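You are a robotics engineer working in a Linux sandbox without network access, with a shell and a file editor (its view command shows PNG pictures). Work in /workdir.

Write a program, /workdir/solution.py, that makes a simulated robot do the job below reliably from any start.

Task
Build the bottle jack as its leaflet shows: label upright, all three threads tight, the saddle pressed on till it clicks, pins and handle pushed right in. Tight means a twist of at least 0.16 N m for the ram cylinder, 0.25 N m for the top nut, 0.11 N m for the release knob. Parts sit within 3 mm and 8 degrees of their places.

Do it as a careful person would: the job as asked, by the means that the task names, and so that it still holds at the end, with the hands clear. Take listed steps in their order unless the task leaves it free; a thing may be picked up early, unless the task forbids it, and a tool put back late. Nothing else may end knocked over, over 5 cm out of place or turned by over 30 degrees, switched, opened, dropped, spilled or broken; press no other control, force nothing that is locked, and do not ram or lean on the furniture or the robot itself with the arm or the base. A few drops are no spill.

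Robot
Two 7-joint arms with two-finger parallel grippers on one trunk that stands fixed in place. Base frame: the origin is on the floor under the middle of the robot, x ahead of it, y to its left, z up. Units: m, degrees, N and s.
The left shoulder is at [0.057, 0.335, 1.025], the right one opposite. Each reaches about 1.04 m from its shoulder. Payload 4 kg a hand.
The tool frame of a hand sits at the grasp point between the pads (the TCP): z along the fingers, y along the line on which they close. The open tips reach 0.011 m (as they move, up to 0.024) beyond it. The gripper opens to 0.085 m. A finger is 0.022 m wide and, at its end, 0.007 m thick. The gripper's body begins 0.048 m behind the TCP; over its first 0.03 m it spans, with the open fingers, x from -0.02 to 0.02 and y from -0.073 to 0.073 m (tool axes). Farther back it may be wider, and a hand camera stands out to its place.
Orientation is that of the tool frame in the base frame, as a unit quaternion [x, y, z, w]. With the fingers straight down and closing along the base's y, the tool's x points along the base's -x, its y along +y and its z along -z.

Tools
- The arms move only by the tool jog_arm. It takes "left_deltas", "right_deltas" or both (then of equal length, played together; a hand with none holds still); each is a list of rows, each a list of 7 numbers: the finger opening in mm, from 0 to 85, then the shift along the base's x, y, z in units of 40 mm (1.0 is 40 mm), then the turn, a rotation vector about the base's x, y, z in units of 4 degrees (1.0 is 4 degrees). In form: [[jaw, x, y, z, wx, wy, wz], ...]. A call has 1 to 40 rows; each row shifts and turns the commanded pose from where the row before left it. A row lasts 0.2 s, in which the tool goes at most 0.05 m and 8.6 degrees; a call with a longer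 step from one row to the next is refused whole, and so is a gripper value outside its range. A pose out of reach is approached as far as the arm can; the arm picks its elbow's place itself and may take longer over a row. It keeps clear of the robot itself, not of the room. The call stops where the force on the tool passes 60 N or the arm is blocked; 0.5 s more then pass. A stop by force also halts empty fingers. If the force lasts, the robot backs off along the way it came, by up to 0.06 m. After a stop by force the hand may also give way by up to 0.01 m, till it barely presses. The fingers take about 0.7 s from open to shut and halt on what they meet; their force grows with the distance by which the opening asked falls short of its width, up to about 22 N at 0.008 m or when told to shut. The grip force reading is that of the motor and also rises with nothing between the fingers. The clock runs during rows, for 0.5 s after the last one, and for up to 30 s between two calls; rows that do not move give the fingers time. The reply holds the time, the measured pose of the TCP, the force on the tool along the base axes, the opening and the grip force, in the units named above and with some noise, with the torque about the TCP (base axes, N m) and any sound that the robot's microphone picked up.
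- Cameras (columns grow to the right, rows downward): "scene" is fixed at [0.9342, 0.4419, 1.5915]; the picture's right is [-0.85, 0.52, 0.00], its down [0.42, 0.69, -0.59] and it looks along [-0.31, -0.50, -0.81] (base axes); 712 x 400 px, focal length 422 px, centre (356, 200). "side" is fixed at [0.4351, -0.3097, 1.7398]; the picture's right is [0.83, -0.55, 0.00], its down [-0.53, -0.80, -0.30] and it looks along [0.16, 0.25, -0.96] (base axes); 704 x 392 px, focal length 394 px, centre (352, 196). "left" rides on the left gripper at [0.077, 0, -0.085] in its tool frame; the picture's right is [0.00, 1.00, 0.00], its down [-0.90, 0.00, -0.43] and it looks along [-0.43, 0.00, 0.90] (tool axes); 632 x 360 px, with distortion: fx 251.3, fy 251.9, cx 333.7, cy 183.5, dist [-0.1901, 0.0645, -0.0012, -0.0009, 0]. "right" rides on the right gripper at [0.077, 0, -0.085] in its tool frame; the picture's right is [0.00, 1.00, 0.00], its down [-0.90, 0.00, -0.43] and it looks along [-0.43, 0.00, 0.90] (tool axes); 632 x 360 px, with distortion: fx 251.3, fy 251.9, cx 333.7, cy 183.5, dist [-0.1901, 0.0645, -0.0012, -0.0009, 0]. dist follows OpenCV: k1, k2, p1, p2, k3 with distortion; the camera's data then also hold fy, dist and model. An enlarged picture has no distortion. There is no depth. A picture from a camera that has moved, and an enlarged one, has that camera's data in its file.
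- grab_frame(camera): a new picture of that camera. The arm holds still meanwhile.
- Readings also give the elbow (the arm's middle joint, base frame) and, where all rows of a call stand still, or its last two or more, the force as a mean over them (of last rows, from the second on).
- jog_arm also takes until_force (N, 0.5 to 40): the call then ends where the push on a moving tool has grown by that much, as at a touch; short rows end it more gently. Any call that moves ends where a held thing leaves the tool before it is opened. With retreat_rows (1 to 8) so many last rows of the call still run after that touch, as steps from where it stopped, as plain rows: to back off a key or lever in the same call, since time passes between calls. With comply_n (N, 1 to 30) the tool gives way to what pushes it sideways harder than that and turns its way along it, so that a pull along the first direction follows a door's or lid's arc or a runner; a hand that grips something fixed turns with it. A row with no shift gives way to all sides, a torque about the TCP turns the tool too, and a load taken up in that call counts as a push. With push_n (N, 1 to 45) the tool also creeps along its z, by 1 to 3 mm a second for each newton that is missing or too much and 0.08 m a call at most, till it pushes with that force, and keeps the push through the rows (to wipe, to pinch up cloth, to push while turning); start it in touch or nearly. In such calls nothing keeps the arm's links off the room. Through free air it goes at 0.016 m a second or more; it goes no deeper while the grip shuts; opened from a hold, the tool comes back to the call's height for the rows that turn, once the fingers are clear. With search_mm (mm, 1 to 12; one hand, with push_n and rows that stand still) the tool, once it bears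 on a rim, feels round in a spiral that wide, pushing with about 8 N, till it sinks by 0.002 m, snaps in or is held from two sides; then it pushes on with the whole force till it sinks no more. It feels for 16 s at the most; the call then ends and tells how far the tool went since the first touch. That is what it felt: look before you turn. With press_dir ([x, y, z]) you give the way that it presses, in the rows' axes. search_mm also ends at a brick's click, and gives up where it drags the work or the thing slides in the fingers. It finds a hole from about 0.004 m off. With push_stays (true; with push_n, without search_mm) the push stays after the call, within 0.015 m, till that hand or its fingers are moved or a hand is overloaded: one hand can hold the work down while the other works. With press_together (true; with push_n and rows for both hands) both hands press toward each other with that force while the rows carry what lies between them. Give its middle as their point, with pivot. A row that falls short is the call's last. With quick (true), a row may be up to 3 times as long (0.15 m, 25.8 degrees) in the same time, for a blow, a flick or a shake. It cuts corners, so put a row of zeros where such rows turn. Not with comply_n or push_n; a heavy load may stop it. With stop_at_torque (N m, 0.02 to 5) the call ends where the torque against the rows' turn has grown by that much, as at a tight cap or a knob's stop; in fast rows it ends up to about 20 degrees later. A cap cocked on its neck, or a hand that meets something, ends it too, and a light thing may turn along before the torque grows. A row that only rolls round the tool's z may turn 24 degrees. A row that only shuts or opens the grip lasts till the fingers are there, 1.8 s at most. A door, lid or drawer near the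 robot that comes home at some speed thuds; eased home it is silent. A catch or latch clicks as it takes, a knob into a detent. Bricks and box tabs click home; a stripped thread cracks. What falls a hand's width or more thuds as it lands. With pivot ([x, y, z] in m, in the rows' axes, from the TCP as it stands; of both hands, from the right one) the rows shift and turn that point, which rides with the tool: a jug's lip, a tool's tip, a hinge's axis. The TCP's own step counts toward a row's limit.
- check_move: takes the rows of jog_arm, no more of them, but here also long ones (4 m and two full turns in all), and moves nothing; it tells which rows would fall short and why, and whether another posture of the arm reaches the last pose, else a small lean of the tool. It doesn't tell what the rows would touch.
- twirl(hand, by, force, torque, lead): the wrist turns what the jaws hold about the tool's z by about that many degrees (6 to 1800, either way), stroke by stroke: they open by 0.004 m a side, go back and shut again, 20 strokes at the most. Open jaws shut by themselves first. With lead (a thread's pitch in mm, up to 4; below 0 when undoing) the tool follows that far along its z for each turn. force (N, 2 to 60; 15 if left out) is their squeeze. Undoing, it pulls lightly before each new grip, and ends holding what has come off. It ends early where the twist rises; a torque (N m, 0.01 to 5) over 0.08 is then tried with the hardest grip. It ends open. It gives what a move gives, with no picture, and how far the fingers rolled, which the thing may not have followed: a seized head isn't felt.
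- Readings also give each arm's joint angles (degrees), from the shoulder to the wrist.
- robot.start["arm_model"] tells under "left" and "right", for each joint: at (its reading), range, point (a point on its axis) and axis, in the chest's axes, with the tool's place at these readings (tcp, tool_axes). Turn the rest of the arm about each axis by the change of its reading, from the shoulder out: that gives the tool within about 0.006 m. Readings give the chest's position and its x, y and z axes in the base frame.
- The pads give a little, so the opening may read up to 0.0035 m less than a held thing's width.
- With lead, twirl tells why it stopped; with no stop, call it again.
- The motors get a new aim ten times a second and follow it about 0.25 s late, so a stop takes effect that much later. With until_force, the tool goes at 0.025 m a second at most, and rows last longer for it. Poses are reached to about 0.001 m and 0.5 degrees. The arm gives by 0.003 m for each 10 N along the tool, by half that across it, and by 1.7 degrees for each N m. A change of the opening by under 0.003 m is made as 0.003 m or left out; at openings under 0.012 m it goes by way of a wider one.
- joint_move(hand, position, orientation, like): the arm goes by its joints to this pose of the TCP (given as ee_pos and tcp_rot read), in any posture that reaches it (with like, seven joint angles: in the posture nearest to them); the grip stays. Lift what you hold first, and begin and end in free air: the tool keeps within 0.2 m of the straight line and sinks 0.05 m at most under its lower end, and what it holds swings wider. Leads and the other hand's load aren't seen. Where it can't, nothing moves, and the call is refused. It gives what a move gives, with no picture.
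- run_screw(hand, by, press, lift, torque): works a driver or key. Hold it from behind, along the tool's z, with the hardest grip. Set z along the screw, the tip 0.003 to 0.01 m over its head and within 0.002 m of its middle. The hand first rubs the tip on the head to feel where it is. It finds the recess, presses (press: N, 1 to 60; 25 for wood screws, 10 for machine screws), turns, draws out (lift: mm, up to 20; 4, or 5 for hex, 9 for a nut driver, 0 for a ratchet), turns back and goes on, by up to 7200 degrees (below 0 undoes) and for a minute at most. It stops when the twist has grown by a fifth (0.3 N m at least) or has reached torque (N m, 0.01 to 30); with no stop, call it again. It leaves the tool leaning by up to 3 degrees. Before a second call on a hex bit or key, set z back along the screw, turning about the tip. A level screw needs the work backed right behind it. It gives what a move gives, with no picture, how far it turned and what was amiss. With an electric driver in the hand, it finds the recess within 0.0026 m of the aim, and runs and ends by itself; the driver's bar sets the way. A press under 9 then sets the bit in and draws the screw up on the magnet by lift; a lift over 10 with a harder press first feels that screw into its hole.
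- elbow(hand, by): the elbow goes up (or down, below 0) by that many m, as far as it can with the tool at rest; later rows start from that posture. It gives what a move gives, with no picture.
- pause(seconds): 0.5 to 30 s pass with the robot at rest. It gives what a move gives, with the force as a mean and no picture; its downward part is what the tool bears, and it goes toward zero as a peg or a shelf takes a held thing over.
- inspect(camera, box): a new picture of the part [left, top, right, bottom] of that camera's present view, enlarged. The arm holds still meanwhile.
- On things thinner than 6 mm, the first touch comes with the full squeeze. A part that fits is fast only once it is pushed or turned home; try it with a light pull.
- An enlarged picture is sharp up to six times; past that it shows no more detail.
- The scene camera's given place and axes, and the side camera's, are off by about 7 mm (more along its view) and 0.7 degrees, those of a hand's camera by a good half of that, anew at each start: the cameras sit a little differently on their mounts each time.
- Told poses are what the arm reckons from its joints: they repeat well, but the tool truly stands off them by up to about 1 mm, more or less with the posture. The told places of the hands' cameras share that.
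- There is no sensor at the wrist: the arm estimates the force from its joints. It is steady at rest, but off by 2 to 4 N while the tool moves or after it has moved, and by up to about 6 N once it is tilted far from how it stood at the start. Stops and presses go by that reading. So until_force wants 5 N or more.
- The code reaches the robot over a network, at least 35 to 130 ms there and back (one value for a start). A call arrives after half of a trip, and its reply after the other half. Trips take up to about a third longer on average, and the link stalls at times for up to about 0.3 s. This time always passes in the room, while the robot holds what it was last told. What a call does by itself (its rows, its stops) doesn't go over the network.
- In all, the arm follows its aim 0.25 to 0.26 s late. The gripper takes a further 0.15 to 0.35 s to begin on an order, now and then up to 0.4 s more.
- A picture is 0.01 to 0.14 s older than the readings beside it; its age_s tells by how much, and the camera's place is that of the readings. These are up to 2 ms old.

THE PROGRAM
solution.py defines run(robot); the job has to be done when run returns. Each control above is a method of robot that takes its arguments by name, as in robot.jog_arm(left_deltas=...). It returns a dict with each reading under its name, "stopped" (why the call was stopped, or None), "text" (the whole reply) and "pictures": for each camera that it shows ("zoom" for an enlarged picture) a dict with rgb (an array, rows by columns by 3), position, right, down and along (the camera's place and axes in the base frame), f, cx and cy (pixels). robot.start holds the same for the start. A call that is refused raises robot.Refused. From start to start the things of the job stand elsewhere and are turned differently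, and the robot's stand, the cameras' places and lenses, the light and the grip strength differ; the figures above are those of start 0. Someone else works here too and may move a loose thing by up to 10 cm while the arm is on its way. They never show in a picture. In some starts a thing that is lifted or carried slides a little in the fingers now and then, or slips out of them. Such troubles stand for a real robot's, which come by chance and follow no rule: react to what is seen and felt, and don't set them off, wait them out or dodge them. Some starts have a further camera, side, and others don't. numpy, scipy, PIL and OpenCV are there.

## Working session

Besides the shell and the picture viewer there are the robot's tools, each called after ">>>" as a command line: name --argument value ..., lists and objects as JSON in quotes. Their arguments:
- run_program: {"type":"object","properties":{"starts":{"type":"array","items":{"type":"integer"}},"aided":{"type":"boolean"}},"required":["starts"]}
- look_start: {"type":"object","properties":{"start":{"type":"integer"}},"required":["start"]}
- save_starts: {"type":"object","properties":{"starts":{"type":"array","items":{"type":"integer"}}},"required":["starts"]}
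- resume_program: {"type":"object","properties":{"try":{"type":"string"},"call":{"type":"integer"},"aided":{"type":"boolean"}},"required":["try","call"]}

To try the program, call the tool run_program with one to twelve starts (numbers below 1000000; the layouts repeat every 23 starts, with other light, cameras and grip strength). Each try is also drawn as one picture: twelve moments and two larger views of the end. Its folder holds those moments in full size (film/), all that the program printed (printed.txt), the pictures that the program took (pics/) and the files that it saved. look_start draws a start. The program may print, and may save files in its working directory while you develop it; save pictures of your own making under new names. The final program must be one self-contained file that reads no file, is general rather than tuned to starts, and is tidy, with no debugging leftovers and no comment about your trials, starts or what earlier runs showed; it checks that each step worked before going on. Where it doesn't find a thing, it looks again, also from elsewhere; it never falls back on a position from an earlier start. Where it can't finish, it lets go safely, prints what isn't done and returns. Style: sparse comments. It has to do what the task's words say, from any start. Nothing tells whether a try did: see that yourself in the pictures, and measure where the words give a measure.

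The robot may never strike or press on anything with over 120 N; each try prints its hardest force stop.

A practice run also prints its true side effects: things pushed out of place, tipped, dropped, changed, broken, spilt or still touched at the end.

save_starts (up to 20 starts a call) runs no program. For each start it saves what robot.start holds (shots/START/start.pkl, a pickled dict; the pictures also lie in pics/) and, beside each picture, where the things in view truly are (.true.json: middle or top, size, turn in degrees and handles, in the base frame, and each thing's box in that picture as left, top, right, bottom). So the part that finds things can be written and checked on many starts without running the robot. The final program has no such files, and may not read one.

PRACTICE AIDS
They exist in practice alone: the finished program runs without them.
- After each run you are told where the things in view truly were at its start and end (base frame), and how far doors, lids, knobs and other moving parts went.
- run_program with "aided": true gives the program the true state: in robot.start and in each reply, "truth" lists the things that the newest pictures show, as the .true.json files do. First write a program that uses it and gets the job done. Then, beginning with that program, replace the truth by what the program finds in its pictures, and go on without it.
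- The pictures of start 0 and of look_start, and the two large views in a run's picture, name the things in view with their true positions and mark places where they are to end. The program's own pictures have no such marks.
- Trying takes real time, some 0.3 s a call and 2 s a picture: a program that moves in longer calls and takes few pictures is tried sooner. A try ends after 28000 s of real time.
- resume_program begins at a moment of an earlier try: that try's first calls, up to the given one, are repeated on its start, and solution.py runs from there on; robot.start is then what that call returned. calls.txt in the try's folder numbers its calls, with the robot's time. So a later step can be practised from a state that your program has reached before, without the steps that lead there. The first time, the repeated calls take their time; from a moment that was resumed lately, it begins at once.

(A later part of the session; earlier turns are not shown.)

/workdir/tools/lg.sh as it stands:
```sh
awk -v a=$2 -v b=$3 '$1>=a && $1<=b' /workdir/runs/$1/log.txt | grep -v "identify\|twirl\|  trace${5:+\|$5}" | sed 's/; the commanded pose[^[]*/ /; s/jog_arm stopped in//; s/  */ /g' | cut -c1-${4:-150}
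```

```bash
cd /workdir && sh tools/lg.sh 065_start13 660 740 170 "squeeze"; echo; sh tools/lg.sh 065_start9 860 1030 170 squeeze | grep -v " base" | awk 'NR<14 || NR>28'; echo; sh tools/lg.sh 065_start3 800 840 170 squeeze
```

```text
 660 1428 load handle True s0.63/0.64x14 slid [-0.1 -0. 0. ] [-0. 0.1 0. ] e[ 0.3 0.9 -0.9] y-90 t2
 661 1428 base s0.57/0.59x6 moved [0.1 0.4 0. ] yaw -0.5 e[0.5 1.2 0. ] y-90 t0
 662 1428 place s0.71/0.71x1 [ 0.8 -0.7 1.1] [ 0.2 0.8 -0.1]
 663 1432 row 12 (right hand): touch [] [[-0.9, -0.8, -1.1]]
 669 1438 load handle True s0.64/0.65x14 slid [ 0.1 0. -0.1] [-0. -0.1 -0.1] e[-0. 1.2 -1.4] y-90 t3
 670 1438 base s0.54/0.55x22 moved [-0.5 -0.1 -0. ] yaw -0.3 e[0.1 1.1 0. ] y-90 t0
 671 1438 place s0.85/0.85x1 [ 0.5 -0.6 0.7] [ 0.7 0.5 -0.1]
 672 1442 row 12 (right hand): touch [] [[-0.7, -2.8, -1.9]]
 678 1447 load handle True s0.62/0.63x14 slid [0. 0. 0.] [-0. 0.1 0. ] e[ 0.3 0.7 -1. ] y-90 t2
 679 1447 base s0.57/0.59x6 moved [ 0.2 -0.1 0. ] yaw -0.5 e[0.3 1.1 0. ] y-90 t0
 680 1447 place s0.79/0.79x1 [ 0.5 -0.9 0.9] [ 0.4 0.5 -0.2]
 681 1451 row 12 (right hand): touch [] [[-1.5, -1.7, -1.5]]
 687 1457 load handle True s0.63/0.64x14 slid [-0.1 -0. 0. ] [-0. 0.1 0. ] e[-0.2 0.7 -1.1] y-91 t2
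 688 1457 base s0.58/0.58x6 moved [ 0.1 0.1 -0. ] yaw -0.4 e[0.4 1.1 0. ] y-90 t0
 689 1457 place s0.81/0.81x1 [ 0.5 -0.7 1. ] [ 0.3 0.4 -0.1]
 690 1460 row 12 (right hand): touch [] [[-0.1, -1.1, -1.6]]
 696 1466 load handle True s0.64/0.64x14 slid [ 0.1 -0. -0.1] [-0. -0.1 0. ] e[-0.2 1.6 -1.1] y-90 t2
 697 1466 base s0.56/0.57x6 moved [ 0.5 -0. 0. ] yaw -0.6 e[0.8 1.1 0. ] y-90 t0
 698 1466 place s0.73/0.73x1 [ 0.8 -0.7 1.1] [ 0.1 0.9 -0.1]
 699 1470 row 12 (right hand): touch [] [[0.0, -1.5, -0.7]]
 705 1476 load handle True s0.63/0.64x14 slid [0. 0. 0.] [-0. 0. -0.] e[ 0.2 1.4 -0.7] y-90 t3
 706 1476 base s0.54/0.56x6 moved [ 0.1 -0.1 0. ] yaw -0.7 e[0.9 1. 0. ] y-90 t0
 707 1476 place s0.84/0.84x1 [ 0.5 -0.6 0.8] [ 0.5 0.6 -0.1]
 708 1480 row 12 (right hand): touch [] [[0.3, -2.5, -1.2]]
 714 1485 load handle True s0.62/0.63x14 slid [0. 0. 0.] [-0. 0. 0.] e[-0.1 1.6 -1.4] y-90 t2
 715 1485 base s0.55/0.57x6 moved [-0.8 -0.1 -0. ] yaw -0.4 e[0.2 1. 0. ] y-90 t0
 716 1485 place s0.8/0.8x1 [ 0.5 -0.7 0.8] [ 0.5 0.4 -0.2]
 717 1491 row 20 (right hand): touch [] [[-0.5, -0.3, -1.5]]
 723 1496 load handle True s0.61/0.63x14 slid [ 0.2 -0.1 0. ] [-0. -0. 0.] e[-0.6 1.6 -1. ] y-90 t2
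 724 1496 base s0.62/0.64x6 moved [0.7 0.1 0. ] yaw -0.8 e[0.6 1.1 0. ] y-90 t0
 725 1496 place s0.74/0.74x1 [ 0.8 -1.3 0.7] [ 0.7 0.9 -0.1]
 726 1500 row 13 (right hand): touch [] [[0.1, -2.3, -0.9]]
 732 1506 load handle True s0.62/0.64x14 slid [ 0.1 0. -0. ] [-0. -0.1 0. ] e[ 0.2 2. -1.1] y-90 t2
 733 1506 base s0.61/0.61x6 moved [ 0.1 0.1 -0. ] yaw -0.7 e[0.8 1.1 0. ] y-90 t0
 734 1506 place s0.81/0.81x1 [ 0.8 -0.5 0.7] [ 0.6 1.3 -0. ]
 735 1510 row 12 (right hand): touch [] [[-1.1, -0.3, -0.6]]
 737 1513 !! handle: the handle does not go in
 737 1513 !! handle: there is no room to put the handle down
 737 1513 !! handle: there is no room to put the handle down
 737 1513 !! handle: there is no room to put the handle down
 737 1513 !! handle: there is no room to put the handle down
 737 1513 !! handle: there is no room to put the handle down

 865 1751 load handle True s0.64/0.64x14 slid [-0. -0. 0.] [ 0. 0.1 -0. ] e[ 0.2 -0.9 -1.7] y-84 t3
 867 1751 place s0.72/0.72x1 [ 0.1 -1.3 -0.6] [ 1.7 -0.2 -0.2]
 868 1754 row 12 (right hand): touch [] [[1.6, -3.3, -1.9]]
 874 1760 load handle True s0.62/0.62x14 slid [ 0. -0. 0.] [ 0. 0.2 -0. ] e[ 0.9 0.2 -2. ] y-84 t3
 876 1760 place s0.77/0.77x1 [ 0.3 -1.3 -0.5] [ 1.4 0. -0.2]
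 877 1763 row 13 (right hand): touch [] [[0.1, -1.9, -3.0]]
 883 1768 load handle True s0.64/0.64x14 slid [ 0. -0. -0.] [ 0. 0.1 -0. ] e[ 0.5 -0.9 -2.2] y-83 t3
 885 1768 place s0.8/0.8x1 [ 0.2 -1.1 0.4] [ 0.2 -0.1 -0.2]
 886 1772 row 14 (right hand): touch [] [[0.5, -1.1, -2.0]]
 892 1777 load handle True s0.64/0.64x14 slid [ 0. -0. -0.] [ 0. -0. 0.] e[ 0.2 -1.1 -1.5] y-83 t3
 894 1777 place s0.8/0.8x1 [ 0. -1.2 0.3] [ 0.4 -0.1 -0.1]
 895 1782 row 13 (right hand): touch [] [[0.9, -2.6, -2.2]]
 901 1787 load handle True s0.64/0.64x14 slid [ 0. 0. -0.] [ 0. 0. -0.] e[ 0.1 -0.2 -1.4] y-83 t3
 973 1861 survey 12s missing []
 973 1861 PLAN handle to goal right tilt 1/0 w15 cost 0.6 0s
 979 1875 spot handle s0.39/0.42x10 moved [-0.9 -3.4 0.1] e[-1.9 -4.4 -0.4] y62 t39
 995 1904 load handle True s0.41/0.64x14 slid [-4. 0. 2.2] [ 0.1 4.2 -0. ] e[-0. 0.6 -1.8] y-84 t38
 998 1904 place s0.68/0.68x1 [ 0.1 -0.9 0.2] [ 0.4 -0.3 -0.2]
 999 1911 let go at [-0.1 0.7 2.4] F [ 0.9 -5. -0.2]
1001 1914 finish
1003 1914 height handle 9.8 s0.38/0.38x2 e[ 1.1 -7.8 3.8] y-84 t36
1011 1928 row 19 (right hand): touch [] [[0.9, -3.8, -1.7]]
1013 1932 press handle 0 2.4
1015 1932 height handle 1.1 s0.6/0.61x3 e[1. 0.8 5. ] y-84 t36

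 801 1632 load handle True s0.53/0.54x14 slid [-0. -0. 0.] [0. 0.1 0. ] e[ 0. 0.1 -1.3] y-94 t2
 802 1632 base s0.6/0.61x6 moved [ 0. -0.1 0. ] yaw -3.8 e[-0. -0.1 -0. ] y-94 t0
 803 1632 place s0.64/0.64x1 [-0.1 -0.5 0.3] [-0.7 0.4 0.7]
 804 1635 row 12 (right hand): touch [] [[-2.7, -2.8, -1.6]]
 810 1640 load handle True s0.55/0.56x14 slid [ 0.1 0. -0. ] [ 0. -0.1 0. ] e[-1.1 -0.2 -1.4] y-94 t2
 811 1640 base s0.61/0.62x6 moved [-0.6 -0.4 -0. ] yaw -3.8 e[-0.6 -0.5 0. ] y-94 t0
 812 1640 place s0.68/0.68x1 [ 0.4 -0.5 0.4] [-0.9 1. 0.7]
 813 1646 row 20 (right hand): touch [] [[0.3, 0.6, -1.2]]
 819 1652 load handle True s0.5/0.57x14 slid [ 0.1 -0. 0.3] [-0. 0.5 0.1] e[-0.7 0.7 -1.5] y-94 t1
 820 1652 base s0.6/0.6x6 moved [ 0.4 0.4 -0. ] yaw -3.9 e[-0.2 -0.1 -0. ] y-94 t0
 821 1652 place s0.68/0.68x1 [-0.6 -0.9 -0.2] [-0.1 -0.3 0.7]
 822 1656 row 13 (right hand): touch [] [[-1.0, -2.2, -0.7]]
 828 1661 load handle True s0.53/0.56x14 slid [-0.1 0. 0.3] [-0. 0.7 -0. ] e[ 0.1 0.4 -1.4] y-93 t1
 829 1661 base s0.61/0.62x6 moved [0.2 0.3 0. ] yaw -3.8 e[0. 0.2 0. ] y-94 t0
 830 1661 place s0.69/0.69x1 [-0.5 -0.5 0.2] [-0.6 -0.2 0.7]
 831 1667 let go at [-0.8 3.5 0.3] F [-0.5 -2.2 -0.4]
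 833 1670 finish
 834 1670 base s0.72/0.72x1 moved [-0.6 0.1 0. ] yaw -3.5 e[-0.4 0.2 -0. ] y-94 t0
 835 1670 height handle None s0.32/0.32x2 e[ 1.1 1.3 12.4] y-94 t5
 835 1670 !! handle: the handle is not on the jack
```

```bash
cd /workdir && wc -l src/*.py && ls runs | tail -20 && cat src/60_job.py
```

```text
   329 src/00_head.py
    70 src/10_hand.py
    38 src/15_shapes.py
   222 src/20_vision.py
   279 src/30_arm.py
   177 src/40_parts.py
   250 src/45_bench.py
   177 src/50_plan.py
   447 src/60_job.py
   156 src/90_dev.py
  2145 total
062_start9
063_start8
064_start1
064_start10
064_start11
064_start12
064_start14
064_start3
064_start8
064_start9
065_start12
065_start13
065_start2
065_start21
065_start22
065_start3
065_start5
065_start6
065_start7
065_start9


# ---------------------------------------------------------------- the job

LOOKOUTS = [(0.50, 0.22, 1.17), (0.60, 0.21, 1.08), (0.44, 0.30, 1.10), (0.56, 0.30, 1.13)]
NUDGES = [(0, 0), (1, 0), (-1, 0), (0, 0), (0, 1), (0, -1), (2, 0), (-2, 0), (0, 2), (0, -2)]
Thread = namedtuple("Thread", "lead torque grips stroke")
THREADS = {"release knob": Thread(1.25, 0.19, (twists(25, 15), (28, 208)), 75),
           "ram cylinder": Thread(1.5, 0.28, (twists(31.8, 92), ROUND), 0),
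           "top nut": Thread(1.5, 0.38, (twists(44, 13.5), range(0, 360, 60)), 0)}
Push = namedtuple("Push", "forces floor opening tilts sweep", defaults=(1.8, 0, (0, 15, -15, 30), 0))
LEVEL_PUSH = Push((0, 10, 14), tilts=(45, 60, 75))
PUSHES = {"O-ring": Push((25, 35, 40), 6.5, 44, (0, 3, -3)), "wiper ring": Push((12, 20, 28), 1.8, 28, (0, 3, -3), 90),
          "saddle": Push((48, 48), -np.inf), "post pin": LEVEL_PUSH, "plunger pin": LEVEL_PUSH, "handle": LEVEL_PUSH}


class Job:
    def __init__(self, robot):
        self.arms = [Arm(robot, name) for name in ("left", "right")]
        self.arms[0].partner, self.arms[1].partner = self.arms[::-1]
        self.bench, self.surveys = Bench(), 0

    # ---- getting about

    def swing(self, arm, postures, T):
        *vias, q = find_route(arm, postures, self.bench.obstacles() + arm.partner.bulk(arm.partner.q))
        for via in vias:
            arm.swing(via)
        arm.swing(q, T)

    def park(self, arm):
        if np.abs(arm.q - arm.home).max() > 3:
            self.swing(arm, [arm.home], arm.park)

    def travel(self, arm, postures, T):
        self.park(arm.partner)
        self.swing(arm, postures, T)

    def approach(self, stance):
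        arm, opening = stance.arm, stance.hold.width + stance.hold.gap
        if opening < arm.opening - 3:
            arm.grip(opening)
        self.travel(arm, stance.postures[:, 0], stance.tool @ mm(z=-BACK))
        if abs(opening - arm.opening) > 3:
            arm.grip(opening)

    def close_in(self, arm, tool):
        arm.engaged = True
        legs = [(tool @ mm(z=-BACK + 10), 10), (tool @ mm(z=-7), 5), (tool, 2)]
        if not arm.glide(legs, 9) and apart(arm.T, tool)[0] > 2.5 * MM:
            raise Trouble(f"the {arm.name} hand met something on its way in")

    def let_go(self, arm):
        part, arm.load = arm.load, None
        part.T = arm.T @ arm.held
        arm.grip(arm.hold.width + arm.hold.gap * 0.7)
        self.withdraw(arm)

    def withdraw(self, arm):
        arm.glide([(arm.aim @ mm(z=-8), 3), (arm.aim @ mm(z=-BACK), 10)], None)
        arm.engaged = False

    def survey(self, due):
        """Looks over the table, from one place after another, till the base and the part that is due are found."""
        for _ in LOOKOUTS:
            x, y, z = LOOKOUTS[self.surveys % len(LOOKOUTS)]
            self.surveys += 1
            for arm in sorted(self.arms, key=lambda arm: arm.side * arm.T[1, 3]):
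                T = upright((x, y * arm.side, z), X)
                self.swing(arm, arm.linkage.easiest(T), T)
                arm.grip(85)
            self.bench.survey(self.arms, due)
            if self.bench.base.T is not None and due.T is not None:
                return
        raise Stuck(f"the {due.name if self.bench.base.T is not None else 'base'} is nowhere to be seen")

    # ---- carrying

    def starts(self, part):
        poses = [part.T] + [part.reversed()] * part.either_end
        solids, level = self.bench.obstacles(part), self.bench.level(part.centre)
        out = Z * 28 * MM
        if part.fitted:
            place = self.bench.base.T @ part.goal
            out = place[:3, 2] * (part.clear + HOVER) * MM - (part.centre - apply(place, part.shape.centre))
        leans = [turn(Y, a, part.middle) for a in ((0, 12, -12) if part.shape is LEVER else (0,))]
        return [Site(part, T, out, level, solids, lean=lean) for T in poses for lean in leans]

    def goals(self, part):
        place, solids = self.bench.base.T @ part.goal, self.bench.obstacles(part)
        return [Site(part, place @ mm(z=short), place[:3, 2] * (part.clear + HOVER - short) * MM, TABLE, solids, 1.5 * k,
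                     pos(place @ mm(z=part.clear))) for k, short in enumerate(part.shorts)]

    def stops(self, part, grips=None):
        solids, sites = self.bench.obstacles(part), []
        for (x, y), (k, (rest, span)) in product(self.bench.free_spots(part), enumerate(part.rests)):
            for yaw in range(0, span or (360 if len(part.spins) == 1 else 1), 30):
                T = shift(x, y, TABLE) @ turn(Z, yaw) @ rest
                if clearance(apply(T, part.shape.hull[::4]), solids, 0.02).min() > 0.015:
                    sites.append(Site(part, T, Z * 25 * MM, TABLE - part.soft * 8 * MM, solids, 3 + 2 * bool(k), grips=grips))
        return sites

    def plan(self, part):
        starts, goals = self.starts(part), self.goals(part)
        move = first_move(starts, [], goals, self.arms)
        if not move or move.total > 7:
            move = first_move(starts, self.stops(part), goals, self.arms) or move
        if not move:
            raise Trouble(f"there is no way to take the {part.name} to its place")
        return move

    def take(self, part, site, stance):
        """Picks the part up, unless a close look shows that the plan has to be made anew."""
        arm, hold = stance.arm, stance.hold
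        self.approach(stance)
        part.T = site.T @ inv(site.lean)
        self.bench.spot(arm, part)
        tool = part.T @ site.lean @ inv(site.T) @ stance.tool
        distance, turned = apart(tool, stance.tool)
        if distance > 7 * MM or turned > 7:
            return False
        try:
            self.close_in(arm, tool @ hold.dip)
            self.squeeze(arm, part, hold)
        except Trouble:
            part.grips.shun(hold)
            raise
        arm.held = shift(pos(inv(arm.T) @ tool) * (1, 0, 1)) @ inv(stance.tool) @ site.T
        arm.load, arm.hold = part, hold
        part.T, part.fitted, part.offered = None, False, True
        arm.glide([(shift(unit(site.out) * 5 * MM) @ tool, 1.5), (shift(site.out) @ tool, 6)], None)
        arm.engaged = False
        return True

    def squeeze(self, arm, part, hold):
        arm.grip(0)
        if abs(arm.opening - hold.width) > 2.5:
            if arm.opening < 2 and not part.soft:
                part.misses.append(part.centre)
            arm.grip(hold.width + hold.gap)
            raise Trouble(f"the fingers did not close on the {part.name}")

    def present_grips(self, arm):
        hold = arm.hold._replace(T=inv(arm.held), spot=apply(inv(arm.held), Z * 0.017))
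        return Grips([hold], arm.load.spins)

    def set_down(self, arm, site, stance):
        part, wanted = arm.load, stance.tool @ arm.held
        self.travel(arm, stance.postures[:, -1], stance.look)
        self.bench.spot_load(arm, arm.shoot_load(Z * 15 * MM))
        wanted = shift(apply(site.T - wanted, part.shape.centre)) @ wanted
        tool = wanted @ inv(arm.held)
        arm.engaged = True
        arm.glide([(mm(z=15) @ tool, 6), (mm(z=5) @ tool, 3), (mm(z=-0.5) @ tool, 1.2)], 7)
        self.let_go(arm)
        part.T = wanted

    def set_aside(self, arm):
        """Puts the held part on a free spot of the table."""
        sites = sorted(self.stops(arm.load, self.present_grips(arm)), key=lambda site: site.toll + site.estimate(arm).min())
        for site in sites:
            stance = site.best([arm])
            if stance.cost < np.inf:
                return self.set_down(arm, site, stance)
        raise Trouble(f"there is no room to put the {arm.load.name} down")

    def insert(self, arm, site, stance):
        """Leads the held part into its place, with small shifts where it catches, and lets go of it."""
        part, bench = arm.load, self.bench
        place = bench.base.T @ part.goal
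        short = (inv(place) @ site.T)[2, 3] / MM
        spin = turn(Z, yaw_of(inv(place) @ stance.tool @ arm.held))
        unsure = turn(Z, 0 if part.shape is LEVER else yaw_of(inv(place) @ stance.tool @ MOUNT @ turn(Y, -90)))
        depth = 0 if part.shape is CYLINDER else short
        self.travel(arm, stance.postures[:, -1], stance.look)
        for tries, nudge in enumerate(NUDGES):
            if not bench.spot_load(arm, arm.shoot_load(place[:3, 2] * 15 * MM)):
                return self.set_aside(arm)
            place = bench.spot_place(arm) @ mm(*(unsure[:2, :2] @ nudge * part.play))

            def tool(height):
                return place @ mm(z=height) @ spin @ inv(arm.held)

            def remaining():
                return (inv(place) @ arm.T @ arm.held)[2, 3] / MM
            if gaps(hand_points(round(arm.opening), False), tool(short)[None], bench.obstacles(), MM)[0] < -2.5 * MM:
                return self.set_aside(arm)
            heights = [(part.clear + HOVER - 3, 8), (part.entry + 3, 5), (part.entry - 5, 1.2), (depth + 5, 4), (depth, 1.2)]
            arm.engaged = True
            arm.glide([(tool(max(height, depth)), step) for height, step in heights], 7)
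            on_ring = part.shape is TANK and 1.5 < remaining() < part.entry + 4
            if on_ring:
                arm.bear(-Z, 15, remaining() - 1)
            left = remaining()
            wrong_end = part.shape is CYLINDER and left < short / 2
            inside = not wrong_end and left < short + np.clip((part.entry - short) / 2, 2.5, 4) or on_ring and tries > 1
            if not inside and not wrong_end and left < part.entry - 1:
                inside = not arm.move(tool(left + 4), 1, 7)
            if inside:
                self.let_go(arm)
                part.T, part.fitted = place @ mm(z=min(left, part.drop)) @ spin, True
                return
            arm.glide([(tool(min(left + 5, part.clear)), 2), (tool(part.clear + HOVER), 6), (stance.look, 8)], None)
            arm.engaged = False
            if wrong_end:
                arm.held, part.either_end = arm.held @ turn(Y, 180, CYLINDER.centre), False
                return self.set_aside(arm)
        raise Trouble(f"the {part.name} does not go in")

    def bring(self, part):
        for _ in range(8):
            if part.T is None:
                self.survey(part)
            if part.fitted:
                return
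            self.carry(part, self.plan(part))
        raise Trouble(f"the {part.name} did not get to its place")

    def carry(self, part, move):
        if self.take(part, move.start, move.pick):
            put = self.set_down if move.end.target is None else self.insert
            put(move.pick.arm, move.end, move.place)

    # ---- working on a part that is in

    def stand_at(self, part, T, grips, sweep=0):
        """Takes a hand to the jack, ready to work on the part at T, and gives the arm and the tool's pose there."""
        before = self.bench.base.T
        stance = Site(part, T, np.zeros(3), TABLE, self.bench.obstacles(part), grips=grips, sweep=sweep).best(self.arms)
        if stance.cost == np.inf:
            raise Trouble(f"no hand can get at the {part.name}")
        self.approach(stance)
        self.bench.spot_base(stance.arm)
        return stance.arm, self.bench.base.T @ inv(before) @ stance.tool

    def measure(self, part, arm, around):
        self.bench.spot_base(arm)
        height = self.bench.height(part, arm, around)
        return self.miss(part) if height is None else height

    def miss(self, part):
        part.T, part.fitted = None, False
        raise Trouble(f"the {part.name} is not on the jack")

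    def screw(self, part):
        thread, place = THREADS[part.name], self.bench.base.T @ part.goal
        spin = yaw_of(inv(place) @ part.T) if part.shape is NUT else 0
        arm, tool = self.stand_at(part, place @ mm(z=part.drop) @ turn(Z, spin), Grips(*thread.grips), thread.stroke)
        before = self.measure(part, arm, (0, part.drop, part.drop + 4))
        self.close_in(arm, tool)
        rolled, tight = 0, 0
        while tight < 2:
            if rolled > 2400:
                raise Trouble(f"the {part.name} does not get tight")
            if thread.stroke and rolled:
                arm.grip(thread.grips[0][0].width + 10)
                arm.move(shift(z=max(arm.T[2, 3] - tool[2, 3], -part.drop * MM)) @ tool)
            arm.order("twirl", None, hand=arm.name, by=thread.stroke or 720, force=15, torque=thread.torque, lead=thread.lead)
            rolled += arm.rolled()
            tight = tight + 1 if "torque asked for" in arm.text else 0
            if "nothing" in arm.text:
                raise Trouble(f"the fingers missed the {part.name}")
        arm.grip(thread.grips[0][0].width + 10)
        self.withdraw(arm)
        arm.move(tool @ mm(z=-BACK))
        if self.measure(part, arm, (0, part.drop)) > max(2, before - part.drop / 2):
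            raise Trouble(f"the {part.name} is not screwed down")

    def press(self, part, push, force):
        """Pushes the part down its axis with the fingertips and gives the arm and the height at which they stopped."""
        top, place = part.shape.at[:, 2].max() / MM, self.bench.base.T @ part.goal
        axis, above = place[:3, 2], max((inv(place) @ part.T)[2, 3] / MM, part.soft * part.shorts[0]) + 6
        line = part.T if part.shape is HANDLE else frame(pos(place), part.T[:3, 1], axis)
        start = shift(axis * above * MM - axis * (axis @ (pos(line) - pos(place)))) @ line
        arm, tool = self.stand_at(part, start, Grips(pokes(top, push.tilts, push.opening)), push.sweep)
        self.close_in(arm, tool)
        for over in (tool @ turn(Z, a) for a in sorted({0, push.sweep})):
            arm.move(over)
            arm.move(shift(-axis * (above + 2.5) * MM) @ over, 1, 6)
            reached = above + axis @ (pos(arm.T) - pos(tool)) / MM
            if force and reached > push.floor:
                reached -= arm.bear(-axis, force, reached - push.floor)
            arm.move(over, 4)
        self.withdraw(arm)
        return arm, reached

    def click(self, part):
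        push = PUSHES[part.name]
        for force in push.forces:
            arm, reached = self.press(part, push, force)
            if arm.clicked:
                break
        if min(reached, self.measure(part, arm, (0, 4))) > 2:
            self.refit(part, "did not click")

    def push_home(self, part):
        push = PUSHES.get(part.name, Push((0, 12, 20)))
        for force in push.forces:
            arm, reached = self.press(part, push, force)
            height = self.measure(part, arm, range(0, 17 if part.soft else 9, 4))
            if (height if push is LEVEL_PUSH else reached) < push.floor + 0.2:
                return
        self.refit(part, "does not go right in")

    def refit(self, part, fault):
        """Takes a part that sits badly out and puts it in anew."""
        self.carry(part, self.plan(part))
        raise Trouble(f"the {part.name} {fault}")

    def behold(self, arm, part):
        """Looks at a standing part from the robot's side; gives the picture and how high the part stands."""
        heading = unit(X - 0.6 * arm.side * Y)
        T = upright(part.centre + 0.16 * (Z - heading), heading) @ turn(Y, -25)
        self.travel(arm, arm.linkage.easiest(T), T)
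        arm.grip(85)
        height = self.measure(part, arm, (0, 4, 8))
        view = arm.shoot(apply(part.T, part.shape.hull))
        view.T = shift(pos(part.T) - pos(fit(part.shape, part.T, [view], lying(part, part.T), self.bench.solids(part)).T)) @ view.T
        return view, height, pos(part.T)

    def settle_tank(self, part):
        """Turns the label to the front and pushes the tank down on its O-ring."""
        for tries, force in enumerate((28, 28, 35, 42, 45)):
            views, heights, places = zip(*(self.behold(arm, part) for arm in self.arms))
            views[0].T = shift(places[1] - places[0]) @ views[0].T
            part.T, sure = label_pose(part.T, views, self.bench.solids(part))
            if part.T[2, 2] < 0:
                self.refit(part, "was upside down")
            off, high = yaw_of(inv(self.bench.base.T) @ part.T), np.mean(heights) > 1.2 + 0.3 * tries
            if sure and abs(off) < 4 and not high:
                return
            by, firm = np.clip(off, -100, 100), high and abs(off) < 30
            arm, tool = self.stand_at(part, part.T, Grips(twists(55.6, 58 if firm else 86, 14)), int(by))
            self.close_in(arm, tool)
            arm.grip(0)
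            arm.move(tool @ turn(Z, by))
            if firm:
                arm.bear(-Z, force)
            arm.grip(68)
            self.withdraw(arm)
            part.T = part.T @ turn(Z, -by)
        self.refit(part, "does not sit right")

    def finish(self, part):
        if part.name in THREADS:
            self.screw(part)
        elif part.shape is TANK:
            self.settle_tank(part)
        elif part.soft:
            self.push_home(part)
        else:
            arm = min(self.arms, key=lambda arm: norm(pos(arm.T) - part.centre))
            height = self.measure(part, arm, sorted({0, part.drop, *part.shorts, part.entry / 2}))
            if part.shape is SADDLE:
                self.click(part)
            elif height > 3.5 or part.name in PUSHES:
                self.push_home(part)

    # ---- the whole

    def beyond_reach(self, T):
        """By how much the jack's axis is too far away for a hand to stand upright over it."""
        return min(norm((pos(T) - arm.linkage.shoulder)[:2]) for arm in self.arms) - 0.686

    def draw_base_in(self):
        bench, base = self.bench, self.bench.base
        others, hull = bench.obstacles(base), apply(base.T, BASE.hull[::2])
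        ways = pos(bench.origin) - pos(base.T) + np.array(list(product(range(-40, 1, 4), range(-40, 41, 4), [0]))) * MM
        ways = [way for way in ways * (1, 1, 0) if apart(shift(way) @ base.T, bench.origin)[0] < 0.042]
        way = max(ways, key=lambda way: clearance(np.r_[hull + way, hull + way / 2], others, 0.012).min() - norm(way) / 8
                  - 5 * max(self.beyond_reach(shift(way) @ base.T) + 3 * MM, 0))
        holds = pinches(66, 12, mm(z=24), bites=(3, 5), sides=(0,), tilts=range(-30, 31, 15))
        arm, tool = self.stand_at(Part("base", BASE, [], None, EYE, 0, middle=(0, 0, 24)), base.T, Grips(holds))
        self.close_in(arm, tool)
        arm.grip(0)
        start = pos(arm.T)
        for _ in range(4):
            arm.move(shift((start + way - pos(arm.T)) * (1, 1, 0)) @ arm.aim, 3)
        bench.put(base, shift((pos(arm.T) - start) * (1, 1, 0)) @ base.T)
        arm.move(shift((pos(arm.T) - start) * (1, 1, 0)) @ tool, 3)
        arm.grip(78)
        self.withdraw(arm)
        bench.spot_base(arm)

    def recover(self):
        """Frees the hands: puts down what they hold and backs them out of the work."""
        for arm in self.arms:
            if arm.load:
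                if arm.engaged:
                    arm.move(mm(z=25) @ arm.aim, 4, 15)
                self.set_aside(arm)
            elif arm.engaged:
                if arm.jaw == 0 and arm.opening > 2:
                    arm.grip(arm.opening + 9)
                self.withdraw(arm)

    def install(self, part):
        for attempt in range(8):
            try:
                self.recover()
                if attempt or part.T is None:
                    self.survey(part)
                for _ in range(2):
                    if self.beyond_reach(self.bench.base.T) > 0 and not any(other.fitted for other in self.bench.parts):
                        self.draw_base_in()
                self.bring(part)
                return self.finish(part)
            except Trouble as trouble:
                print(f"{part.name}: {trouble}")
        raise Stuck(f"the {part.name} could not be fitted")

    def prepare(self):
        for arm in self.arms:
            for height in (1120, 1160, 1200):
                arm.move(mm(z=height - arm.T[2, 3] / MM) @ arm.aim, 30)
                if arm.calibrate():
                    break

    def leave(self):
        """Lets go of everything and takes the hands away."""
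        with suppress(Trouble):
            self.recover()
        for arm in self.arms:
            with suppress(Trouble):
                if arm.load:
                    arm.move(shift(z=TABLE - arm.T[2, 3]) @ arm.aim, 5, 7)
                    self.let_go(arm)
        for arm in self.arms:
            try:
                self.park(arm)
            except Trouble:
                arm.move(mm(z=100) @ arm.aim, 10, 15)

    def run(self):
        steps = list(self.bench.parts)
        try:
            self.prepare()
            while steps:
                self.install(steps[0])
                steps.pop(0)
        except (Stuck, Trouble) as reason:
            print(f"Stopped because {reason}. Not done:", ", ".join(part.name for part in steps))
        self.leave()


def run(robot):
    Job(robot).run()
```

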